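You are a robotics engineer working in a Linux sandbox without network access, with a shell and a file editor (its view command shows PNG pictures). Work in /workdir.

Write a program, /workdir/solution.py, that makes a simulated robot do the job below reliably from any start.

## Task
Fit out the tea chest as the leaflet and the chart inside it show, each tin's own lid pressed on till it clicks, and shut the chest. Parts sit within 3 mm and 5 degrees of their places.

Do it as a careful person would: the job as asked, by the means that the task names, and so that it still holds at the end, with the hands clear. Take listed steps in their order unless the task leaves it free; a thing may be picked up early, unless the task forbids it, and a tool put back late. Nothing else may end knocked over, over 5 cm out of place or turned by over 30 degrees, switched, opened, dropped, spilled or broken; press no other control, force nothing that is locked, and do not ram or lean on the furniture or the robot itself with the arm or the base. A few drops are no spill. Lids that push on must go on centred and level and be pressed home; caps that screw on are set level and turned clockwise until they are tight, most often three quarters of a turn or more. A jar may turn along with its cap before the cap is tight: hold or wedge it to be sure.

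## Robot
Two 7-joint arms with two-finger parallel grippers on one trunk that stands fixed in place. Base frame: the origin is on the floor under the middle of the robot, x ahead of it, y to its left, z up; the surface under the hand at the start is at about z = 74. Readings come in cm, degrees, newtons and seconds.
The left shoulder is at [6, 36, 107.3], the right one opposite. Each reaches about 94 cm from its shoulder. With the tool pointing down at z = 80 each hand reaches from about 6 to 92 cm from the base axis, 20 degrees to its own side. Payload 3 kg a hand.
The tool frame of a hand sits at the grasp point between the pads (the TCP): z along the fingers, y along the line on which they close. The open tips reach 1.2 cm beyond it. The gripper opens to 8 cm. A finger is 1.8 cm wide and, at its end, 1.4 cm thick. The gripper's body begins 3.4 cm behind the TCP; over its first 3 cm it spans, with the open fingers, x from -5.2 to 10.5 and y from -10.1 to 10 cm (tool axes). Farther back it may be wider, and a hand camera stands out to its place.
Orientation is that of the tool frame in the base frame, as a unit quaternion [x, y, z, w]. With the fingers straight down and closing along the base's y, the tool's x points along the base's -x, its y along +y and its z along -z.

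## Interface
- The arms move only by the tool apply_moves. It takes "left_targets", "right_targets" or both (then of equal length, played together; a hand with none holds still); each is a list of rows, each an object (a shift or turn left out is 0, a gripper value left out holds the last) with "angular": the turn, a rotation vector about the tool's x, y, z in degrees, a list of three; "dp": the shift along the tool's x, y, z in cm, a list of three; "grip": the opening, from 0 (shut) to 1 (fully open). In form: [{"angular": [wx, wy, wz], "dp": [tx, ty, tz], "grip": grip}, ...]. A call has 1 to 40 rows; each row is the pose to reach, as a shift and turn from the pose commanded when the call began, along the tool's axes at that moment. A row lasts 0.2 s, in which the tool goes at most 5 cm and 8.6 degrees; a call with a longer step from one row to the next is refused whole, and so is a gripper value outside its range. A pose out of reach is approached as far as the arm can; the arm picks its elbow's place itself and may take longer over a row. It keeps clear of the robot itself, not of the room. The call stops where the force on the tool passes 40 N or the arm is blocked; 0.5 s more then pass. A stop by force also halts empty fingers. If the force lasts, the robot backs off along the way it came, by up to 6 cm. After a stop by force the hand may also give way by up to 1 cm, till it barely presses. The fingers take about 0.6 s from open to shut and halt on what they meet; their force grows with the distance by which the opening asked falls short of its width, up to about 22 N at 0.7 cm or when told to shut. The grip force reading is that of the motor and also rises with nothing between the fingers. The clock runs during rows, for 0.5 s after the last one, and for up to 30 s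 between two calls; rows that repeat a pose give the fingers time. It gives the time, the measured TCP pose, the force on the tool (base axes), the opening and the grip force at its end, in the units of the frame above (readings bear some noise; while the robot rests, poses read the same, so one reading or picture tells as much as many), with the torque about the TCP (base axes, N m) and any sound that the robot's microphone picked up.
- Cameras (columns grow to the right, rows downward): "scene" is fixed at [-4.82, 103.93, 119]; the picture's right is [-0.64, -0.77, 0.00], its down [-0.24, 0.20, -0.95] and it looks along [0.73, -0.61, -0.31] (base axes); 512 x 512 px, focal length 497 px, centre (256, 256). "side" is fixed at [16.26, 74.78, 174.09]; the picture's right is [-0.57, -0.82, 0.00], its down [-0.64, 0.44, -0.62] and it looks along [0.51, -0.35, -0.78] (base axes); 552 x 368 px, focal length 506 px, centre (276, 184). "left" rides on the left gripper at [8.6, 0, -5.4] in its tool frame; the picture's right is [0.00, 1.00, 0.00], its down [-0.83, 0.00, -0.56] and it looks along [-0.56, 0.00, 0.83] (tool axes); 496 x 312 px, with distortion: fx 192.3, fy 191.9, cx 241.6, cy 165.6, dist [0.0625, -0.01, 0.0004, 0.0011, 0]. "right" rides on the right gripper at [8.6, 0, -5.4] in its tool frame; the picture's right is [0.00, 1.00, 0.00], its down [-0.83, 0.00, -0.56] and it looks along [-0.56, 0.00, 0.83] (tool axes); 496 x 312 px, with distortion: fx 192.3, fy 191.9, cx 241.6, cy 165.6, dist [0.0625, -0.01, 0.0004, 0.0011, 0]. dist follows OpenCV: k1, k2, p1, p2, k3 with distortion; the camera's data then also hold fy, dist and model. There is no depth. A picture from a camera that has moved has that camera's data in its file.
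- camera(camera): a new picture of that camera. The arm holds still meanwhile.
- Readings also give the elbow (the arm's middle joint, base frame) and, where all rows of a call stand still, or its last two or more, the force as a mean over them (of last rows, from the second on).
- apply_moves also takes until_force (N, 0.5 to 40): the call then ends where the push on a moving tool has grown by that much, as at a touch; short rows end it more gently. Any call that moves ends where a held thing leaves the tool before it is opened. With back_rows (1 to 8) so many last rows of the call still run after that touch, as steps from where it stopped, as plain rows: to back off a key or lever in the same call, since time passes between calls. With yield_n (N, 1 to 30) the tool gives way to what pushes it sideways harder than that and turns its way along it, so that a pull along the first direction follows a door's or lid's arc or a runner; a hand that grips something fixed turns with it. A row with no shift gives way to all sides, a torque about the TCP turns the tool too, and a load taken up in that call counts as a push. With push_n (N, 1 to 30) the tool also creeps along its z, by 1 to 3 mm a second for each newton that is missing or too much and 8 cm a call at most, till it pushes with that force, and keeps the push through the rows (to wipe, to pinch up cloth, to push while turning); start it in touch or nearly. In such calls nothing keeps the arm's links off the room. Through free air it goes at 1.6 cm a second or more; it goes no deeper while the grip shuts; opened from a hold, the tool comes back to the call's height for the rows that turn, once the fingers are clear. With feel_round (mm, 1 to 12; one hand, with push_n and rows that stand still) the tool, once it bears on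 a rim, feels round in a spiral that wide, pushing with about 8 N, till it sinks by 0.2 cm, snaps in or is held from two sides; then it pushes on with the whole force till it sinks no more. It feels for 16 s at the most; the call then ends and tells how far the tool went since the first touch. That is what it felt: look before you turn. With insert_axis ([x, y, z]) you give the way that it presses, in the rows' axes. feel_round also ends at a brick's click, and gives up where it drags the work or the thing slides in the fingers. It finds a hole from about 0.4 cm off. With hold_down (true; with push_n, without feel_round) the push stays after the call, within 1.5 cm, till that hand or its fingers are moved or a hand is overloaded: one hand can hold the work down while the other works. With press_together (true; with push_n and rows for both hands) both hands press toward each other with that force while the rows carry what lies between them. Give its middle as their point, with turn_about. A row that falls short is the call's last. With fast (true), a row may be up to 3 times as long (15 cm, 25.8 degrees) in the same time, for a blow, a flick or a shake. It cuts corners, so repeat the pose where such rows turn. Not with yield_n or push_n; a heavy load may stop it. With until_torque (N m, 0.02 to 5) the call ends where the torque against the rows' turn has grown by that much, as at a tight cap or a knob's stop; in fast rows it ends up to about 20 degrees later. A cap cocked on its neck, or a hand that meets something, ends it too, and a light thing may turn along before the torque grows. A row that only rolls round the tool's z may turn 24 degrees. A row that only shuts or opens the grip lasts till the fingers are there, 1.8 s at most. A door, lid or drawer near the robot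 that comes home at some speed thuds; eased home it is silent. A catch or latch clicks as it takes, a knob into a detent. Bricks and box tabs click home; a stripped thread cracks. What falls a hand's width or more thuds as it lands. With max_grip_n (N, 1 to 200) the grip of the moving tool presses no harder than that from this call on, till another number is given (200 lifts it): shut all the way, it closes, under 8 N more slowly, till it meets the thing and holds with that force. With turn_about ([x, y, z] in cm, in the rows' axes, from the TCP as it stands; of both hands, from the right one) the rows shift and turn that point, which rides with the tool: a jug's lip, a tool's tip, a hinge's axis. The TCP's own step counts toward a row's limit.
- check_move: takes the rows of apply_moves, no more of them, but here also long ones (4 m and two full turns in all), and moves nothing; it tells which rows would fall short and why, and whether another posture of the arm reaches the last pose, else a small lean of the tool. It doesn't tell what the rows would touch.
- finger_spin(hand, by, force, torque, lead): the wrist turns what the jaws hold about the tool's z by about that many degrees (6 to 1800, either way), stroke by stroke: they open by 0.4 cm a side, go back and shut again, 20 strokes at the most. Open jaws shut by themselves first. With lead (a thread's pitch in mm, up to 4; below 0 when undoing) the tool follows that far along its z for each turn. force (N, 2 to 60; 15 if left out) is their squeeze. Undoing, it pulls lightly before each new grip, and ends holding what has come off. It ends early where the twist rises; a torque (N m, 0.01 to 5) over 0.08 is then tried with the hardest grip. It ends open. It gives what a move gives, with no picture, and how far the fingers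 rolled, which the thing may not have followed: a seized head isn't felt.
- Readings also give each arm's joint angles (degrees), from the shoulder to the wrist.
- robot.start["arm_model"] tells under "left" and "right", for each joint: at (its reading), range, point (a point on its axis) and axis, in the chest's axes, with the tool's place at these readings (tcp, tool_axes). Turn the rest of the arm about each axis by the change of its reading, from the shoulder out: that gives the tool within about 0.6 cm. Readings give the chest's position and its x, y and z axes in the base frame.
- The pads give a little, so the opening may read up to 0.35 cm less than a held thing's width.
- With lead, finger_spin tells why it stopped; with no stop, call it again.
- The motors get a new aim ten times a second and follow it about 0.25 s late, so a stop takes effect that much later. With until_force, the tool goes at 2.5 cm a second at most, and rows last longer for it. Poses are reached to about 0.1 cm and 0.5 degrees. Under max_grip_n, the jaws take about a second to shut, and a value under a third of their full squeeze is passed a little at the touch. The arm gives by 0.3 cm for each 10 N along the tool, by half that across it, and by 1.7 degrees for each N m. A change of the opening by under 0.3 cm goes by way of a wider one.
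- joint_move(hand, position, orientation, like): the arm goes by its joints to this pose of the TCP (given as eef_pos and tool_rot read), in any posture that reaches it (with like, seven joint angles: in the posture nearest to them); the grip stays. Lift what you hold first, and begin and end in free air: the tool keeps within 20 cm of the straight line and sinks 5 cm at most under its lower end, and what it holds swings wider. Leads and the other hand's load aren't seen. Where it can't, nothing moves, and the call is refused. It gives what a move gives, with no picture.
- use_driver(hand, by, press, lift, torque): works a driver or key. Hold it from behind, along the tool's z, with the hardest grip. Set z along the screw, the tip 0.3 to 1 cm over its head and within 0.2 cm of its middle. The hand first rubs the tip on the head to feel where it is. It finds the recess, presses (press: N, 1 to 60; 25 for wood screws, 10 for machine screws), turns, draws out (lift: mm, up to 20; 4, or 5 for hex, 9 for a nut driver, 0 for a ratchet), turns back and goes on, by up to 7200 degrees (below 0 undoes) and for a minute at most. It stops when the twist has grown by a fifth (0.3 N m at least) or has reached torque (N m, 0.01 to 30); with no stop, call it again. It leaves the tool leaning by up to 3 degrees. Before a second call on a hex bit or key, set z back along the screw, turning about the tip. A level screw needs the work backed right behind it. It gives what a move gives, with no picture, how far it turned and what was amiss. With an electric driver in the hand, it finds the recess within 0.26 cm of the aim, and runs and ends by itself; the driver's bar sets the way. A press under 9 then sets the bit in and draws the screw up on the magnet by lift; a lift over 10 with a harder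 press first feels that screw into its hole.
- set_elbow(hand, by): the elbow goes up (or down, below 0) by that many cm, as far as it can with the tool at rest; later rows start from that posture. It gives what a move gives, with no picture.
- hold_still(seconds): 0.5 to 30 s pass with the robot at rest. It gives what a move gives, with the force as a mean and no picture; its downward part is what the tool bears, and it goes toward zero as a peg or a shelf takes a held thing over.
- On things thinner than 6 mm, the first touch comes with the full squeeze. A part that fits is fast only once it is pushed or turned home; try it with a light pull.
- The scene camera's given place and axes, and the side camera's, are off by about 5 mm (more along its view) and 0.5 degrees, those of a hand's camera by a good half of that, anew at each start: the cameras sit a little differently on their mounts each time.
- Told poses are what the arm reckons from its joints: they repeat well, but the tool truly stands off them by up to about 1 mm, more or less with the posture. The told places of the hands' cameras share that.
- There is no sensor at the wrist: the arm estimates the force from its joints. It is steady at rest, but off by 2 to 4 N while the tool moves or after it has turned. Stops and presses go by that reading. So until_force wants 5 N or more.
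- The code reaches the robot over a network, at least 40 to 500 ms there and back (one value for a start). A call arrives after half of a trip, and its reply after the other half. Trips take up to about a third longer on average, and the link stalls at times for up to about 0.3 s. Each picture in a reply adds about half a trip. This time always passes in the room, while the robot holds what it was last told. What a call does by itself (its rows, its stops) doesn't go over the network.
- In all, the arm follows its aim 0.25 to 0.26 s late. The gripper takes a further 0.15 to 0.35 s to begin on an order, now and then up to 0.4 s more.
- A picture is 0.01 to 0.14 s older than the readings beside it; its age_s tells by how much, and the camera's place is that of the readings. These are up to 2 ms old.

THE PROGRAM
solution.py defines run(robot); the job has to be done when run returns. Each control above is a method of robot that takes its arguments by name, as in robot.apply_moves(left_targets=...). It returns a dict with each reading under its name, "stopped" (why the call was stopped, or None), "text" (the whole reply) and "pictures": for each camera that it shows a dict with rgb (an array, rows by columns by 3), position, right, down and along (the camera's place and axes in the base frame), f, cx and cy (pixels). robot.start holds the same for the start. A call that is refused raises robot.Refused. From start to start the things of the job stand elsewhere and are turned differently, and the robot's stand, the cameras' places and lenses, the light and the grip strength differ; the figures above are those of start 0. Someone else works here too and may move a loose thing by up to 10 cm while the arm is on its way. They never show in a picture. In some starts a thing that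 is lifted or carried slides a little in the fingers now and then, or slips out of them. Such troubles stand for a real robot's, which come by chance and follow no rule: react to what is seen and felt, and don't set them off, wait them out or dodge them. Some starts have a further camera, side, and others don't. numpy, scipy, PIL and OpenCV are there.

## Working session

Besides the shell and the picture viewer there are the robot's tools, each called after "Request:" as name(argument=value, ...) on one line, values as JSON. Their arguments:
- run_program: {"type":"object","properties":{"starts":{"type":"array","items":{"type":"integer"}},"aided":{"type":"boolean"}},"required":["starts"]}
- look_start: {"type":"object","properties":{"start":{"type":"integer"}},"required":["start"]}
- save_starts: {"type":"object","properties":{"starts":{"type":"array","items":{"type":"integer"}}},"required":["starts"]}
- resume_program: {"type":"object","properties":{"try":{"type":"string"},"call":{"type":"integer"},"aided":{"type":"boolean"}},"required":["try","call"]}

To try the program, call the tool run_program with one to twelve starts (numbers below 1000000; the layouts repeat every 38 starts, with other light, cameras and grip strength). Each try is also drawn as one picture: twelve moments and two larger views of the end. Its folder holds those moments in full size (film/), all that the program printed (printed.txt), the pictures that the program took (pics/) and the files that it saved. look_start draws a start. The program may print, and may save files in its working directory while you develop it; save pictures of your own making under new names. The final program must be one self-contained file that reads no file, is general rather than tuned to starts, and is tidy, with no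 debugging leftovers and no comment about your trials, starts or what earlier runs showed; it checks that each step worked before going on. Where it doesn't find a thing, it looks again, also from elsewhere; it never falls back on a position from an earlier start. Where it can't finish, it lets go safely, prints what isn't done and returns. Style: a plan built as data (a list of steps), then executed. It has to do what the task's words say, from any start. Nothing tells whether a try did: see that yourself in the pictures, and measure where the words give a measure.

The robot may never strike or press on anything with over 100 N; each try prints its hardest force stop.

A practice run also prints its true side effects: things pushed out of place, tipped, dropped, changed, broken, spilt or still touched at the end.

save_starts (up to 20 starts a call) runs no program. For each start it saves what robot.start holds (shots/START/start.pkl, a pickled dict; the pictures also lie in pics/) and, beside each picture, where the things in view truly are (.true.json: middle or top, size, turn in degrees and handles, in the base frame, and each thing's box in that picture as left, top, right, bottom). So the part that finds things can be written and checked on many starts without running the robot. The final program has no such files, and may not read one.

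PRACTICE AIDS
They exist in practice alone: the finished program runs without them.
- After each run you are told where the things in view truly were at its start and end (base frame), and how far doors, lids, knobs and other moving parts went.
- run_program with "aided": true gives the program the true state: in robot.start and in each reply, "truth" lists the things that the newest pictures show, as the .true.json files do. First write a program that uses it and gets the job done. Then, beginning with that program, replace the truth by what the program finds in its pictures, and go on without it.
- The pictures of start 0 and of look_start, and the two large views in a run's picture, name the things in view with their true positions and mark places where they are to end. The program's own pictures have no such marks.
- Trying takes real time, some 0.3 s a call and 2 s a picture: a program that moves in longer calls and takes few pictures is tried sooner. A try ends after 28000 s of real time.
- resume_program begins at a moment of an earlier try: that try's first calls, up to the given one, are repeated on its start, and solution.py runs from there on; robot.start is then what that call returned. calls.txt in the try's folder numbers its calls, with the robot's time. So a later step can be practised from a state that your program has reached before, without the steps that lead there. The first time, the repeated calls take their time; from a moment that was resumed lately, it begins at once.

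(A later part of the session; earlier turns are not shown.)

```bash
cd /workdir && cat rs.py && python rs.py 032 | cut -c1-900; awk '/=== step 8/,0' runs/032_start16/log.txt | cut -c1-220 | head -90
```

```text
# rs.py RUN... : digest of a traced run
import sys,re,glob
for pat in sys.argv[1:]:
  for d in sorted(glob.glob(f'runs/{pat}*')):
    L=open(d+'/log.txt').read().split('\n'); print('#####',d); step=''; offs=[]; sup={}
    for l in L:
        if l.startswith('==='): step=l.split()[2]
        m=re.search(r' F\[([^\]]*)\]',l); F=max(abs(float(x)) for x in m.group(1).split(',')) if m else 0
        l2=re.sub(r"'stops so far[^']*'",'',l)
        if '!!!' in l or 'out of reach' in l or ('heard' in l and 'snap' not in l) or F>9 or 'left the tool' in l or 'passed its limit' in l or l.startswith('   cover') or l.startswith('   note'):
            print(' ',step,re.sub(r' +',' ',l2)[:230])
        if l.startswith('   off'): offs.append(l.split()[1][:3]+l.split()[2][0]+':'+''.join(l[l.index('['):].split()).replace('0.','.'))
        if l.startswith('   in hand'):
            v=[float(x) for x in re.findall(r'-?\d+\.?\d*',l)]
            if max(map(abs,v[:3]))>0.25 or max(map(abs,v[3:6]))>2 or v[6]<0.55: print(' ',step,l)
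        m=re.search(r'fit#\d+ (\w+).* s(\d\.\d+) n',l)
        if m and m.group(1) not in('find_tray','find_chest'): sup[m.group(1)]=min(sup.get(m.group(1),(9,)),(float(m.group(2)),step))
    print('  off',' '.join(offs)); print('  least support',' '.join(f'{k}={v[0]}@{v[1]}' for k,v in sup.items()))
##### runs/032_start11
  4  78 l fit_divider<carry_out n17 {'until_force': 18} p[72.4, 35.9, 78.6] c[-2.11, 6.18, 4.51] h-2 F[-5.4, 1.5, 14.3] w0.55 
  5  98 l fit_divider<carry_out n17 {'until_force': 18} p[72.2, 29.7, 78.5] c[-2.05, 0.01, 4.43] h-2 F[-3.1, 1.9, 14.2] w0.55 
  6 120 l fit_divider<carry_out n18 {'until_force': 18} p[71.9, 23.5, 78.5] c[-2.17, -6.17, 4.47] h-2 F[-4.4, 2.4, 13.0] w0.55 
  16  note tight [0.45] 1.64
  17  note tight [0.41] 1.44
  18  note tight [0.39] 1.61
  22 415 l shut_chest<carry_out n5 p[65.8, 29.9, 81.9] c[-8.4, 0.01, 7.89] h-2 F[-7.8, 3.1, 9.6] w1.51 
  22  cover 0.43322251726548244 0.8888888888888888
  off gret:[-.02,.03] redt:[.03,-.02] yelt:[-.05,.03] inf[:[.12,-.04] blut:[.0,.05] whit:[-.01,-.04] purt:[.01,.07] honj:[.03,.03] grel:[.08,-.11] redl:[-.09,-.12] yell:[.08,.02] blul:[-.03,-.07] whil:[-.0,-.03] purl:[-.03,-.18] purl:[.04,.03]
  least support search_chest=0.19@0 calibrate=0.83@0 check_chest=0.68@8 slide_tray=0.79@2 take_divider=0.74@3 watch_divider=0.68@6 check_load=0.64@6 stand=0.66@8 centre=0.5@11 press_on=0.65@21
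##### runs/032_start12
  3  59 l fit_divider<carry_out n17 {'until_force': 18} p[74.2, 29.2, 78.5] c[0.09, 1.75, 4.5] h-89 F[-4.9, -3.2, 15.4] w0.54 
  4  79 l fit_divider<carry_out n17 {'until_force': 18} p[72.3, 33.6, 78.6] c[-1.86, 6.29, 4.53] h2 F[-5.3, 2.3, 12.2] w0.54 
  5 100 l fit_divider<carry_out n17 {'until_force': 18} p[72.3, 27.4, 78.5] c[-1.75, 0.12, 4.5] h1 F[-5.7, -1.3, 13.6] w0.54 
  6 117 l start_divider<fit_divider<carry_out n32 {'until_force': 14} p[72.4, 21.1, 82.6] c[-1.78, -6.2, 8.57] h2 F[3.9, 0.5, 12.9] w0.54 
  6    in hand [-0.03, 0.0, 0.06] [-0.0, 2.3, 0.6] 0.64 75
  6  note missed
  6 !!! setback the first short divider is not to be seen in the fingers
  6  note missed
  6    in hand [0.06, -0.04, -0.0] [0.1, -0.0, 0.2] 0.45 54
  6 155 l fit_divider<carry_out n17 {'until_force': 18} p[71.9, 20.9, 78.5] c[-1.86, -6.06, 4.49] h2 F[-3.3, 4.4, 15.2] w0.54 
  10  note tight [0.3] 1.58
  11    in hand [0.12, -0.06, -0.09] [0.5, -2.1, -0.1] 0.79 46
  11  note tight [0.44] 1.82
  16  note tight [0.36] 1.51
  17  note tight [0.38] 1.62
  18  note tight [0.38] 1.6
  22  cover 0.27618324288684093 0.896551724137931
  off gret:[-.06,-.12] redt:[.06,-.08] yelt:[-.0,-.02] inf[:[-.03,-.14] blut:[.02,-.03] whit:[-.1,-.11] purt:[-.02,-.07] honj:[-.08,-.12] grel:[.03,-.13] redl:[-.02,-.17] yell:[.03,-.13] blul:[-.1,-.08] whil:[-.12,-.07] purl:[.01,-.03]
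  least support search_chest=0.14@0 calibrate=0.85@0 check_chest=0.66@8 slide_tray=0.78@2 take_divider=0.78@3 watch_divider=0.63@6 check_load=0.44@6 survey=0.91@6 stand=0.73@8 centre=0.51@10 press_on=0.72@17
##### runs/032_start14
  5  98 l fit_divider<carry_out n17 {'until_force': 18} p[73.3, 30.2, 78.5] c[-1.9, 0.09, 4.45] h-2 F[-2.8, -0.5, 14.2] w0.54 
  6 119 l fit_divider<carry_out n17 {'until_force': 18} p[73.0, 24.0, 78.4] c[-2.07, -6.14, 4.4] h-2 F[-0.5, -0.1, 13.2] w0.54 
  8    in hand [-0.14, -0.03, 0.0] [0.1, 2.6, -0.0] 0.78 63
  10    in hand [-0.17, -0.06, -0.03] [0.2, 3.6, -0.1] 0.72 57
  16 !!! setback the green lid is not to be seen in the fingers
  17  note tight [0.24] 1.47
  18  note tight [0.38] 1.61
  22 443 l shut_chest<carry_out n5 p[66.9, 30.2, 81.9] c[-8.33, -0.09, 7.93] h-2 F[-1.5, -1.0, 2.4] w1.5 ['heard: thud']
  22 444 l shut_chest<carry_out n5 p[66.9, 30.2, 81.9] c[-8.34, -0.09, 7.92] h-2 F[-1.2, -2.5, 9.6] w1.5 
  22  cover 0.3657112637608927 0.9060402684563759
  off gret:[-.07,.02] redt:[-.09,.0] yelt:[-.06,-.02] inf[:[-.09,.0] blut:[.03,.02] whit:[.09,.02] purt:[.11,-.11] honj:[.04,-.01] grel:[-.08,-.02] redl:[-.06,-.16] yell:[.01,.07] blul:[-.17,-.18] blul:[.13,-.12] blul:[.11,-.1] whil:[.03,-.1] purl:[.06,-.03]
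  least support search_chest=0.19@0 calibrate=0.86@0 check_chest=0.69@8 slide_tray=0.82@2 take_divider=0.76@3 watch_divider=0.64@6 check_load=0.45@16 stand=0.75@8 centre=0.5@10 survey=0.82@16 press_on=0.74@17
##### runs/032_start16
  3    in hand [0.12, 0.0, -0.02] [-0.0, 4.2, -0.1] 0.75 106
  3  note missed
  3    in hand [-0.26, -0.01, 0.03] [-0.0, 0.4, -0.1] 0.75 86
  4    in hand [0.11, -0.03, -0.1] [-0.1, -3.7, 0.2] 0.57 75
  4  note missed
  4    in hand [-0.03, -0.0, -0.03] [-0.1, 0.4, -0.2] 0.52 68
  8 !!! setback the green tin has turned in the fingers
  8    in hand [-0.11, -0.06, -0.0] [0.5, 2.2, -0.1] 0.61 49
  8 !!! setback the green tin has turned in the fingers
  8 !!! setback the green tin has turned in the fingers
  8 !!! setback the green tin is not to be seen in the fingers
  8 !!! setback the green tin has turned in the fingers
  8    in hand [0.01, -0.08, -0.02] [1.1, 0.0, -0.2] 0.54 43
  8 !!! setback the green tin has turned in the fingers
  off 
  least support search_chest=0.17@0 calibrate=0.79@0 check_chest=0.65@8 slide_tray=0.77@2 take_divider=0.77@3 watch_divider=0.56@6 check_load=0.4@8 stand=0.52@8 survey=0.73@8
##### runs/032_start17
  6 122 l fit_divider<carry_out n17 {'until_force': 18} p[68.6, 21.8, 78.5] c[-2.17, -6.24, 4.47] h-10 F[-4.7, 1.2, 14.7] w0.55 
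  14    in hand [-0.11, 0.03, -0.02] [-0.3, 2.3, 0.1] 0.77 62
  17  note tight [0.45] 1.6
  18  note tight [0.45] 1.66
  22  cover 0.33396990634898693 0.9148936170212766
  off gret:[-.0,.03] redt:[-.04,.03] yelt:[.03,.06] inf[:[-.0,.18] inf[:[.15,.14] inf[:[.16,.05] blut:[.04,.09] whit:[.07,.07] purt:[.05,.07] honj:[.07,-.03] grel:[.03,.04] redl:[-.13,.02] yell:[.06,.07] blul:[.02,.0] whil:[.01,.03] purl:[.01,-.05]
  least support search_chest=0.18@0 calibrate=0.83@0 check_chest=0.67@8 slide_tray=0.79@2 take_divider=0.66@3 watch_divider=0.74@6 check_load=0.66@6 stand=0.72@12 centre=0.51@11 press_on=0.68@21
##### runs/032_start18
  3  59 l fit_divider<carry_out n17 {'until_force': 18} p[71.0, 30.1, 78.5] c[-0.05, 1.69, 4.48] h-100 F[-3.2, -1.1, 15.5] w0.54 
  5 102 l fit_divider<carry_out n17 {'until_force': 18} p[68.8, 28.7, 78.5] c[-1.95, 0.0, 4.46] h-10 F[-4.6, 3.1, 15.9] w0.54 
  6 124 l fit_divider<carry_out n17 {'until_force': 18} p[67.7, 22.7, 78.6] c[-1.91, -6.17, 4.49] h-9 F[-5.1, 2.0, 15.3] w0.54 
  10    in hand [-0.15, 0.01, -0.07] [-0.3, 2.4, 0.1] 0.81 62
  16  note tight [0.47] 1.69
  16  note tight [0.47] 1.77
  17  note tight [0.33] 1.59
  17  note tight [0.33] 1.57
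  18  note tight [0.44] 1.61
  22 466 l shut_chest<carry_out n5 p[62.4, 29.7, 82.0] c[-8.37, -0.1, 7.9] h-10 F[-4.0, -2.5, 11.4] w1.5 
  22  cover 0.46904940663596406 0.8098591549295775
  off gret:[-.06,-.05] redt:[.02,-.02] yelt:[.06,-.03] inf[:[-.0,.08] blut:[.18,-.04] blut:[-.01,.05] whit:[.11,-.08] purt:[.18,-.17] purt:[-.14,.08] honj:[.13,-.09] grel:[.06,-.3] grel:[.08,-.1] redl:[.23,-.32] redl:[.15,.04] yell:[-.01,.03] blul:[.0,-.09] whil:[-.05,-.18] whil:[.04,-.05] purl:[.02,.03]
  least support search_chest=0.14@0 calibrate=0.78@0 check_chest=0.63@19 slide_tray=0.76@2 take_divider=0.69@3 watch_divider=0.63@6 check_load=0.66@6 stand=0.75@15 centre=0.51@11 press_on=0.69@20
=== step 8 after call 151: fill cell 1 of the back row
152 l travel<look_from<find_label n17  p[73.1, 49.0, 84.2] c[4.31, 21.1, 10.31] h-40 F[0.8, -0.3, -0.1] w7.96   
153 l look look_from<find_label<take_round
      fit#66 stand<spot<find_label [153] d[-0.18, 0.13, -0.02] r[0.0, 0.0, 0.0] -> [72.89, 49.19, 74.78] 0.0 s0.75 n72 
      fit#67 stand<spot<find_label [153] d[-0.02, 0.01, 0.0] r[0.0, 0.0, 0.0] -> [72.87, 49.2, 74.8] 0.0 s0.75 n72 
   label -14.591659292560792
154 l travel<look_from<find_label n4  p[73.0, 49.0, 84.5] c[4.23, 21.19, 10.6] h-70 F[2.1, 0.7, -1.0] w7.96   
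155 l look look_from<find_label<take_round
      fit#68 stand<spot<find_label [155] d[-0.02, -0.04, -0.01] r[0.0, 0.0, 0.0] -> [72.84, 49.17, 74.79] 0.0 s0.55 n54 
      fit#69 stand<spot<find_label [155] d[-0.0, 0.0, 0.0] r[0.0, 0.0, 0.0] -> [72.84, 49.17, 74.8] 0.0 s0.53 n52 
   label 42.91171204851622
156 l travel<look_from<find_label n24  p[73.0, 49.0, 87.5] c[4.22, 21.19, 13.61] h70 F[-3.7, -1.1, 2.7] w7.96   
157 l look look_from<find_label<take_round
      fit#70 stand<spot<find_label [157] d[0.04, 0.16, 0.07] r[0.0, 0.0, 0.0] -> [72.88, 49.32, 74.87] 0.0 s0.94 n92 
      fit#71 stand<spot<find_label [157] d[0.02, 0.04, 0.0] r[0.0, 0.0, 0.0] -> [72.9, 49.36, 74.8] 0.0 s0.93 n91 
   label -17.393167284119613
   grip -20.0 8.000000000000057 1.4312168417444027 0.6364225266460721
158 l travel<look_from<take_round n20  p[73.0, 49.4, 84.2] c[4.13, 21.53, 10.31] h-36 F[-0.2, 0.1, 0.1] w6.56   
159 l look look_from<take_round<insert
      fit#72 stand<spot<take_round [159] d[0.03, -0.17, -0.02] r[0.0, 0.0, 0.0] -> [72.88, 49.18, 74.78] -16.0 s0.75 n73 
      fit#73 stand<spot<take_round [159] d[-0.04, 0.0, 0.0] r[0.0, 0.0, 0.0] -> [72.84, 49.2, 74.8] -16.0 s0.75 n73 
160 l take_round<insert<fit_item n1  p[72.8, 49.2, 83.2] c[4.03, 21.37, 9.34] h-36 F[0.0, -0.7, 1.0] w6.56   
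161 l pick<take_round<insert n5 {'until_force': 7} p[72.9, 49.2, 80.7] c[4.05, 21.37, 6.8] h-36 F[0.6, 0.4, -0.4] w6.56   
162 l grip<seize<pick n1  p[72.9, 49.2, 80.7] c[4.05, 21.4, 6.77] h-36 F[0.6, 1.1, -1.7] w4.86   
163 l pick<take_round<insert n3  p[72.8, 49.2, 82.7] c[4.0, 21.37, 8.76] h-36 F[2.0, 1.5, -3.1] w4.86   
164 l travel<look_from<insert n9  p[69.1, 37.0, 88.4] c[0.03, 9.25, 14.52] h-19 F[-0.4, -0.5, -1.2] w4.86   
165 l look look_from<insert<fit_item
      fit#74 check_chest<insert<fit_item [165] d[-0.01, -0.06, 0.01] r[0.0, 0.0, 0.0] -> [69.26, 27.71, 73.91] 1.2 s0.68 n176 
      fit#75 check_load<insert<fit_item [165] d[0.01, -0.0, 0.0] r[0.0, -0.1, -0.0] -> [69.11, 36.97, 88.5] 161.1 s0.61 n49 
   in hand [-0.03, -0.05, -0.08] [0.8, 1.0, -0.1] 0.61 49
   held label -16.0 0.18419266
!!! setback the green tin has turned in the fingers
    cpu 1.1
166 l get_clear<stand_back<recover n4  p[69.1, 37.1, 92.4] c[0.06, 9.42, 18.52] h-19 F[0.5, 0.7, -2.0] w4.86   
167 l travel<look_from<sweep n10  p[61.9, 57.8, 103.1] c[-6.77, 30.24, 29.22] h0 F[-0.1, -1.1, -1.8] w4.86   
168 l look look_from<sweep<survey
169 l travel<look_from<sweep n8  p[62.0, 40.1, 102.9] c[-6.95, 12.51, 29.02] h-0 F[-0.4, 0.8, -0.1] w4.86   
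170 l look look_from<sweep<survey
171 l travel<look_from<sweep n8  p[62.0, 22.0, 103.0] c[-7.43, -5.51, 29.14] h-0 F[-2.1, 1.8, -1.3] w4.86   
172 l look look_from<sweep<survey
173 l travel<look_from<sweep n8  p[62.2, 4.0, 102.9] c[-7.61, -23.6, 29.03] h-0 F[0.2, 0.0, -1.9] w4.86   
174 l look look_from<sweep<survey
      fit#76 survey<recover<carry_out [168, 170, 172, 174] d[0.06, -0.0, 0.0] r[0.0, 0.0, -0.3] -> [69.33, 27.7, 73.9] 0.9 s0.73 n1275 
=== step 8 after call 174: fill cell 1 of the back row
175 l travel<look_from<insert n16  p[69.1, 37.2, 88.5] c[-0.06, 9.45, 14.56] h-19 F[-0.5, 0.4, 0.4] w4.86   
176 l look look_from<insert<fit_item
      fit#77 check_chest<insert<fit_item [176] d[-0.1, 0.0, 0.01] r[0.0, 0.0, 0.3] -> [69.23, 27.7, 73.91] 1.2 s0.66 n169 
      fit#78 check_load<insert<fit_item [176] d[-0.01, -0.01, 0.0] r[-0.0, 0.1, 0.0] -> [69.21, 37.05, 88.48] 161.4 s0.61 n49 
   in hand [-0.11, -0.06, -0.0] [0.5, 2.2, -0.1] 0.61 49
   held label 20.0 0.17880331
!!! setback the green tin has turned in the fingers
    cpu 0.2
177 l get_clear<stand_back<recover n4  p[69.1, 37.1, 92.4] c[0.03, 9.42, 18.53] h-19 F[-0.6, -0.9, -2.0] w4.86   
178 l travel<put_back<stand_back n8  p[72.9, 49.3, 83.8] c[4.12, 21.53, 9.86] h-36 F[0.2, 0.0, -1.5] w4.86   
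179 l settle<put_back<stand_back n1  p[72.9, 49.3, 82.9] c[4.15, 21.53, 8.96] h-36 F[0.2, 0.7, 0.2] w4.86   
180 l settle<put_back<stand_back n1  p[72.8, 49.4, 82.7] c[4.04, 21.64, 8.81] h-36 F[1.0, 1.6, -2.0] w4.86   
181 l put_back<stand_back<recover n29 {'until_force': 10} p[72.9, 49.2, 80.7] c[4.15, 21.45, 6.82] h-36 F[-0.7, -1.2, 7.9] w4.86   
182 l grip<let_go<put_back n1  p[72.9, 49.2, 80.7] c[4.14, 21.47, 6.81] h-36 F[-2.7, -0.5, 0.5] w6.46   
183 l put_back<stand_back<recover n3  p[72.8, 49.2, 83.4] c[4.07, 21.44, 9.45] h-36 F[-0.2, -0.2, -1.7] w6.46   
184 l travel<look_from<sweep n7  p[62.1, 58.0, 103.0] c[-6.46, 30.44, 29.1] h-0 F[-1.4, -0.1, 1.7] w7.96   
185 l look look_from<sweep<survey
186 l travel<look_from<sweep n5  p[62.0, 40.0, 103.0] c[-6.92, 12.44, 29.1] h0 F[-1.9, -1.3, 1.3] w7.96   
187 l look look_from<sweep<survey
188 l travel<look_from<sweep n5  p[62.0, 22.0, 103.1] c[-7.35, -5.53, 29.18] h0 F[-2.8, -0.1, 2.1] w7.96   
189 l look look_from<sweep<survey
190 l travel<look_from<sweep n5  p[61.9, 4.0, 103.1] c[-7.83, -23.59, 29.18] h-0 F[-3.8, -1.5, 2.2] w7.96   
191 l look look_from<sweep<survey
      fit#79 survey<recover<carry_out [185, 187, 189, 191] d[0.07, -0.03, 0.0] r[0.0, 0.0, -0.1] -> [69.3, 27.67, 73.9] 1.1 s0.88 n1515 
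192 l travel<look_from<sweep n4  p[56.0, -1.9, 94.0] c[-13.81, -29.28, 20.15] h-0 F[-1.8, -2.2, 1.6] w7.96   
193 l look look_from<sweep<survey
194 l travel<look_from<sweep n7  p[55.9, 26.0, 93.9] c[-13.42, -1.44, 20.04] h0 F[-3.3, -2.0, 0.6] w7.96   
195 l look look_from<sweep<survey
196 l travel<look_from<sweep n7  p[55.8, 50.0, 94.1] c[-13.08, 22.58, 20.19] h0 F[-2.5, -3.0, 1.2] w7.96   
197 l look look_from<sweep<survey
198 l travel<look_from<sweep n4  p[56.0, 64.0, 94.1] c[-12.59, 36.53, 20.2] h-0 F[-1.7, -1.7, 0.8] w7.96   
199 l look look_from<sweep<survey
      fit#80 find_tray<survey<recover [185, 187, 189, 191, 193, 195, 197, 199] d[0.01, -0.02, 0.0] r[0.0, 0.0, 0.2] -> [73.84, -4.28, 73.9] 6.2 s0.48 n307 
      fit#81 find_tray<survey<recover [185, 187, 189, 191, 193, 195, 197, 199] d[-0.07, -0.27, 0.0] r[0.0, 0.0, 0.4] -> [68.46, -4.87, 73.9] 6.4 s0.36 n218 
      fit#82 find_tray<survey<recover [185, 187, 189, 191, 193, 195, 197, 199] d[0.02, -0.23, 0.0] r[0.0, 0.0, -0.3] -> [80.88, -3.48, 73.9] 5.7 s0.33 n222 
      fit#83 find_tray<survey<recover [185, 187, 189, 191, 193, 195, 197, 199] d[0.03, 0.28, 0.0] r[0.0, 0.0, 0.7] -> [68.54, -0.65, 73.9] 0.7 s0.11 n77 
=== step 8 after call 199: fill cell 1 of the back row
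200 l travel<look_from<look_over n9  p[73.3, 49.2, 93.8] c[4.36, 21.43, 19.94] h-65 F[0.1, 0.3, 0.2] w7.96   
201 l look look_from<look_over<hunt
202 l travel<look_from<look_over n9  p[73.2, 49.2, 93.9] c[4.33, 21.4, 19.99] h0 F[-1.3, -0.8, 1.6] w7.96   
203 l look look_from<look_over<hunt
204 l travel<look_from<look_over n9  p[73.2, 49.1, 93.9] c[4.29, 21.33, 19.99] h65 F[-4.7, -1.9, 1.7] w7.96   
205 l look look_from<look_over<hunt
206 l travel<look_from<look_over n11  p[65.7, 52.0, 87.9] c[-3.18, 24.34, 14.03] h-20 F[-1.2, -2.6, 1.8] w7.96   
207 l look look_from<look_over<hunt
   hunt green tin [73.0, 49.0, 74.0] [73.1, 49.2, 77.9] 1 0 0.43
```

```bash
cd /workdir && cat src/p4_things.py; cat sf.py
```

```text
# ------------------------------------------------------- telling things apart

TEAS = {"green": (55, 105, 50), "red": (140, 38, 29), "yellow": (160, 122, 32),
        "blue": (40, 70, 108), "white": (165, 155, 137), "purple": (103, 55, 110)}
TEA_LEAVES, HONEY, GOLD, STEEL, HOLLOW = (58, 46, 32), (130, 72, 17), (130, 93, 28), (75, 68, 58), (40, 37, 32)
BIRCH, SHADED_BIRCH = (170, 142, 92), (72, 54, 27)


@dataclass(eq=False)
class Thing:
    name: str
    shape: object
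    side: tuple = None      # its colours
    top: tuple = None
    label: float = 0.0      # the angle from the middle of its label to either end
    pose: Pose = None       # where it is, if that is known
    lost_at: Pose = None    # where it was last, while it is not known to stand upright
    fitted: bool = False

    def faces(self):
        """Whether its pose tells where its label is."""
        return self.label > 0 and self.lost_at is None

    def lose(self):
        if self.pose is not None:
            self.lost_at, self.pose = self.pose, None


def parts_list():
    things = [Thing(name, LONG if name.startswith("long") else SHORT) for name in HOLDERS]
    things += [Thing(f"{tea} tin", TIN, np.multiply(colour, 0.7), TEA_LEAVES, 60.3 if tea == "white" else 67.3)
               for tea, colour in TEAS.items()]
    things += [Thing("honey jar", JAR, HONEY, GOLD, 61.5), Thing("infuser", INFUSER, STEEL, HOLLOW)]
    things += [Thing(f"{tea} lid", LID, colour, colour) for tea, colour in TEAS.items()]
    return {thing.name: thing for thing in things}


def tint(rgb):
    """Colours as points that move little with the brightness."""
    hsv = cv2.cvtColor(np.float32(rgb).reshape(-1, 1, 3) + 0.5, cv2.COLOR_RGB2HSV).reshape(np.shape(rgb))
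    hue, saturation, value = np.radians(hsv[..., 0]), hsv[..., 1], hsv[..., 2]
    return np.stack([saturation * np.cos(hue), saturation * np.sin(hue), 0.12 * np.log(value)], -1)


def painted_places(views, paint, spot):
    """Yields the places in the open near a spot that show the most of this paint in all views."""
    grid = np.stack([level_grid(spot[2] + z, spot[:2] - 14, spot[:2] + 14) for z in np.arange(0.5, 10, 0.5)])
    votes = 0
    for view in views:
        likeness = np.exp(-np.sum((tint(view.smooth) - tint(paint)) ** 2, -1) / 0.03)
        votes = votes + np.sqrt(view.sample(cv2.GaussianBlur(likeness, (0, 0), 10), view.project(grid)))
    votes *= views[0].relief.clearance(grid) > -0.7
    for _ in range(3):
        place = grid.reshape(-1, 3)[votes.argmax()]
        votes *= np.linalg.norm(grid - place, axis=-1) > 3
        yield place


def unlike(colours, paint):
    """How far the colours seen are from a paint."""
    return np.linalg.norm(tint(np.median(colours, 0)) - tint(paint)) if len(colours) > 3 else 0.3


def mismatch(views, pose, thing):
    """How far the colours of what stands or lies at this pose are from those of the given thing."""
    shape = thing.shape
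    if isinstance(shape, Plate):
        colours = np.vstack([view.colours(pose(shape.core())) for view in views])
        return min(unlike(colours, BIRCH), unlike(colours, SHADED_BIRCH))

    def disc(z, way):
        return np.vstack([ring(Z * z, r, 1, n=12)[:, :3] for r in (0.7, 1.5)]), way * Z

    band = (0.7,) if shape is LID else (4.45, 4.7) if pose.tilt < 120 else (0.35, 0.6)
    wall = np.vstack([ring(Z * z, shape.radius, 1) for z in band])
    patches = [(wall[:, :3], wall[:, 6:9], thing.side, 0.01 if shape is LID else 0.6),
               (*disc(shape.height, 1), thing.top, 0.4), (*disc(shape.hollow, -1), thing.side, 0.4)]
    costs, weights = [0.3], [1e-6]
    for points, normals, paint, weight in patches:
        facing = [np.sum(unit(pose.inverse()(view.camera.p) - points) * normals, 1) > 0.35 for view in views]
        colours = np.vstack([view.colours(pose(points[shown])) for view, shown in zip(views, facing)])
        costs.append(unlike(colours, paint))
        weights.append(weight * (len(colours) > 3))
    return np.average(costs, weights=weights)


def locate(views, thing, spot):
    """The likeliest pose, in any attitude, of a thing near a spot on the table, and how well it fits."""
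    shape, middle = thing.shape, Pose(Z * thing.shape.height / 2)
    sigma = (0.7, 0.7, 0.7, 10, 10, 10 if isinstance(shape, Plate) else 0)

    def outline(eye):
        return placed(unsigned(shape.outline(middle(eye))), middle.inverse())

    def tried(guess):
        found = fit(views, outline, guess, sigma, (7, 5, 3, 2)).pose
        pose = found * middle.inverse()
        edges, marks = evidence(views, outline, found, 1.2), evidence(views, shape.marks, pose, 2.5)
        buried = np.mean(views[0].relief.clearance(pose(shape.core())) < -0.3)
        return (edges.sum() / (len(edges) + 30) - mismatch(views, pose, thing) - buried
                + 0.3 * (marks.sum() - len(marks) / 2) / (len(marks) + 4)), found

    def leading(tries, count):
        tries = sorted(tries, key=lambda found: -found[0])
        return [found for i, found in enumerate(tries)
                if all(np.linalg.norm(found[1].p - other[1].p) > 2 for other in tries[:i])][:count]

    stances = []
    for attitude in shape.attitudes():
        depth = (middle.inverse()(shape.points()) @ attitude[2]).max()
        stances += [Pose(Z * (spot[2] + z), attitude) for z in np.arange(depth, 10)]
    guesses = search(views, lambda eye: outline(eye)[::2], stances, spot[:2] + [[-14], [14]], 50, 2, 0.5)
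    if isinstance(shape, Round):
        guesses += [Pose(place, R) for place in painted_places(views, thing.side, spot) for R in shape.attitudes()[::2]]
    guesses += [thing.lost_at * middle] if thing.lost_at else []
    steps = [Pose().nudged(way * size) for way, sizes in zip(np.eye(6), ((1,), (1.5, 4, CELL), (1,), (15,), (25, 180)))
             for size in (*sizes, *np.negative(sizes))]
    steps += [Pose(Z * z) * Pose(R=turn(axis, angle)) * Pose(-Z * z) for z in (-middle.p[2], middle.p[2])
              for axis, angle in ((X, -12), (X, 12), (Y, -12), (Y, 12), (Y, -45), (Y, 45))]
    tries = [tried(guess.nudged((0, 0, 0, 0, flip, 0))) for guess in guesses for flip in (0, 180)]
    for count in (6, 2, 1):
        tries = leading(tries, count)
        tries += [tried(pose * step) for _, pose in tries for step in steps]
    merit, pose = leading(tries, 1)[0]
    return pose * middle.inverse(), merit


def unrolled(view, pose, radius, angles, heights):
    """How pale the wall of a turned thing is, by height and by angle in its own frame."""
    around = radius * np.stack([np.cos(np.radians(angles)), np.sin(np.radians(angles)), 0 * angles], 1)
    return np.log(view.sample(view.smooth, view.project(pose(around + heights[:, None, None] * Z))).min(2) + 8)


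def bearing(view, pose):
    return np.degrees(np.arctan2(*pose.inverse()(view.camera.p)[1::-1]))


def label_yaw(view, thing):
    """The yaw of a thing whose label faces along its -x, or None where no end of the label shows.
    On the white tin only the label's printed frame stands out, and the print tells which end that is."""
    pose, shape, plain = Pose(thing.pose.p), thing.shape, thing.name == "white tin"
    angles = bearing(view, pose) + np.arange(-60, 60.1, 0.5)
    paper = unrolled(view, pose, shape.radius, angles, np.arange(1.7, 3.4 if shape is JAR else 3.9, 0.08))
    at = [paper[:, k:k + len(angles) - 32] for k in range(0, 33, 8)]
    if plain:
        marks = [np.minimum(at[1], at[3]) - at[2]]
    else:
        marks = [(at[3] - np.maximum(at[0], at[1])) / 4, (at[1] - np.maximum(at[3], at[4])) / 4]
    scores = cv2.GaussianBlur(np.percentile(marks, 35, axis=1), (13, 1), 1.5)
    falling, end = np.unravel_index(scores.argmax(), scores.shape)
    if scores.max() < 0.025 or not 4 < end < scores.shape[1] - 5:
        return None
    if plain:
        rough = np.abs(np.diff(unrolled(view, pose, shape.radius, angles, np.arange(1.0, 4.7, 0.15)), 2, axis=0))
        falling = rough[:, max(end - 32, 0):end + 8].mean() > rough[:, end + 24:end + 64].mean()
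    return wrap(angles[end + 16] - (thing.label if falling else -thing.label) - 180)


def label_turn(shape, before, now):
    """By how much a label has gone round between two sightings, each a view and the pose of the thing in it.
    Also tells how alike the two are."""

    def wall(view, pose, reach, rise):
        band = unrolled(view, pose, shape.radius, bearing(*now) + np.arange(-reach, reach + 0.1, 0.5),
                        np.arange(2.6 - rise, 2.6 + rise, 0.05))
        return band - cv2.blur(band, (31, 1))

    scores = cv2.matchTemplate(wall(*now, 55, 1.4), wall(*before, 35, 1.1), cv2.TM_CCOEFF_NORMED).max(0)
    return scores.argmax() / 2 - 20, scores.max()
# sf.py run scale cols item... ; item = fN (a fit) or N (a picture)
from dev import *
import pickle
run='runs/'+sys.argv[1]; s=float(sys.argv[2]); cols=int(sys.argv[3]); F=pickle.load(open(run+'/fits.pkl','rb')); ims=[]
fs=sorted(f for f in glob.glob(run+'/pics/*.png') if not os.path.basename(f).startswith('000'))
nums=[int(l.split()[0]) for l in open(run+'/log.txt') if l.split()[2:3]==['look']]
name=dict(zip(nums,fs[-len(nums):]))
for a in sys.argv[4:]:
    if a[0]=='f':
        k,*sel=a[1:].split(':')
        for i,(n,side,op,m,E) in enumerate(F[int(k)]):
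            if sel and str(i) not in sel: continue
            v=load(name[n],FakeHand(m),op); v.name=f'{a} {n}'; ims.append(draw(v,E.astype(float),s,1.5))
    else:
        v=load(name[int(a)],FakeHand()); v.name=a; ims.append(draw(v,None,s))
sheet(ims,cols)
```

```bash
cd /workdir && python sf.py 032_start16 1.6 2 153 155 157 159 165 176 && grep -n "held label\|   label\|in hand\|!!!" runs/032_start16/log.txt | sed -n 1,80p
```

```text
89:   in hand [0.16, -0.07, -0.03] [0.1, 0.2, 0.7] 0.65 91
97:   in hand [0.12, 0.0, -0.02] [-0.0, 4.2, -0.1] 0.75 106
105:   in hand [-0.26, -0.01, 0.03] [-0.0, 0.4, -0.1] 0.75 86
115:   in hand [0.06, -0.01, 0.03] [0.1, -0.3, 0.1] 0.76 104
139:   in hand [0.2, -0.03, -0.0] [0.1, -0.7, 0.8] 0.64 78
147:   in hand [0.11, -0.03, -0.1] [-0.1, -3.7, 0.2] 0.57 75
155:   in hand [-0.08, -0.02, 0.05] [-0.1, -0.2, -0.1] 0.59 78
165:   in hand [-0.03, -0.0, -0.03] [-0.1, 0.4, -0.2] 0.52 68
189:   in hand [0.13, -0.11, -0.07] [0.1, 0.2, 0.1] 0.74 92
197:   in hand [-0.03, -0.03, -0.03] [-0.3, 0.1, 0.1] 0.59 73
221:   in hand [0.09, -0.09, -0.05] [0.5, 0.3, -0.6] 0.66 79
230:   in hand [0.04, -0.08, -0.04] [0.0, -0.2, 0.3] 0.59 72
255:   label -14.591659292560792
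260:   label 42.91171204851622
265:   label -17.393167284119613
279:   in hand [-0.03, -0.05, -0.08] [0.8, 1.0, -0.1] 0.61 49
280:   held label -16.0 0.18419266
281:!!! setback the green tin has turned in the fingers
298:   in hand [-0.11, -0.06, -0.0] [0.5, 2.2, -0.1] 0.61 49
299:   held label 20.0 0.17880331
300:!!! setback the green tin has turned in the fingers
344:   label -14.445994661972122
349:   label -6.705501495687372
354:   label -15.966190960337087
368:   in hand [-0.02, -0.08, 0.01] [1.0, 1.2, -0.1] 0.65 52
369:   held label 3.0 0.14334734
370:!!! setback the green tin has turned in the fingers
414:   label -14.175333461101673
419:   label -8.610952831850625
424:   label -15.804875222306976
438:!!! setback the green tin is not to be seen in the fingers
482:   label -14.381837046345083
487:   label 40.629697592355
492:   label -16.002787501499938
506:   in hand [-0.01, -0.05, -0.02] [0.4, 0.7, -0.1] 0.69 56
507:   held label 17.5 0.16841507
508:!!! setback the green tin has turned in the fingers
552:   label -15.405703103621988
557:   label 40.355771754716045
562:   label -15.834932264857173
576:   in hand [0.01, -0.08, -0.02] [1.1, 0.0, -0.2] 0.54 43
577:   held label 7.0 0.14989887
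578:!!! setback the green tin has turned in the fingers
```

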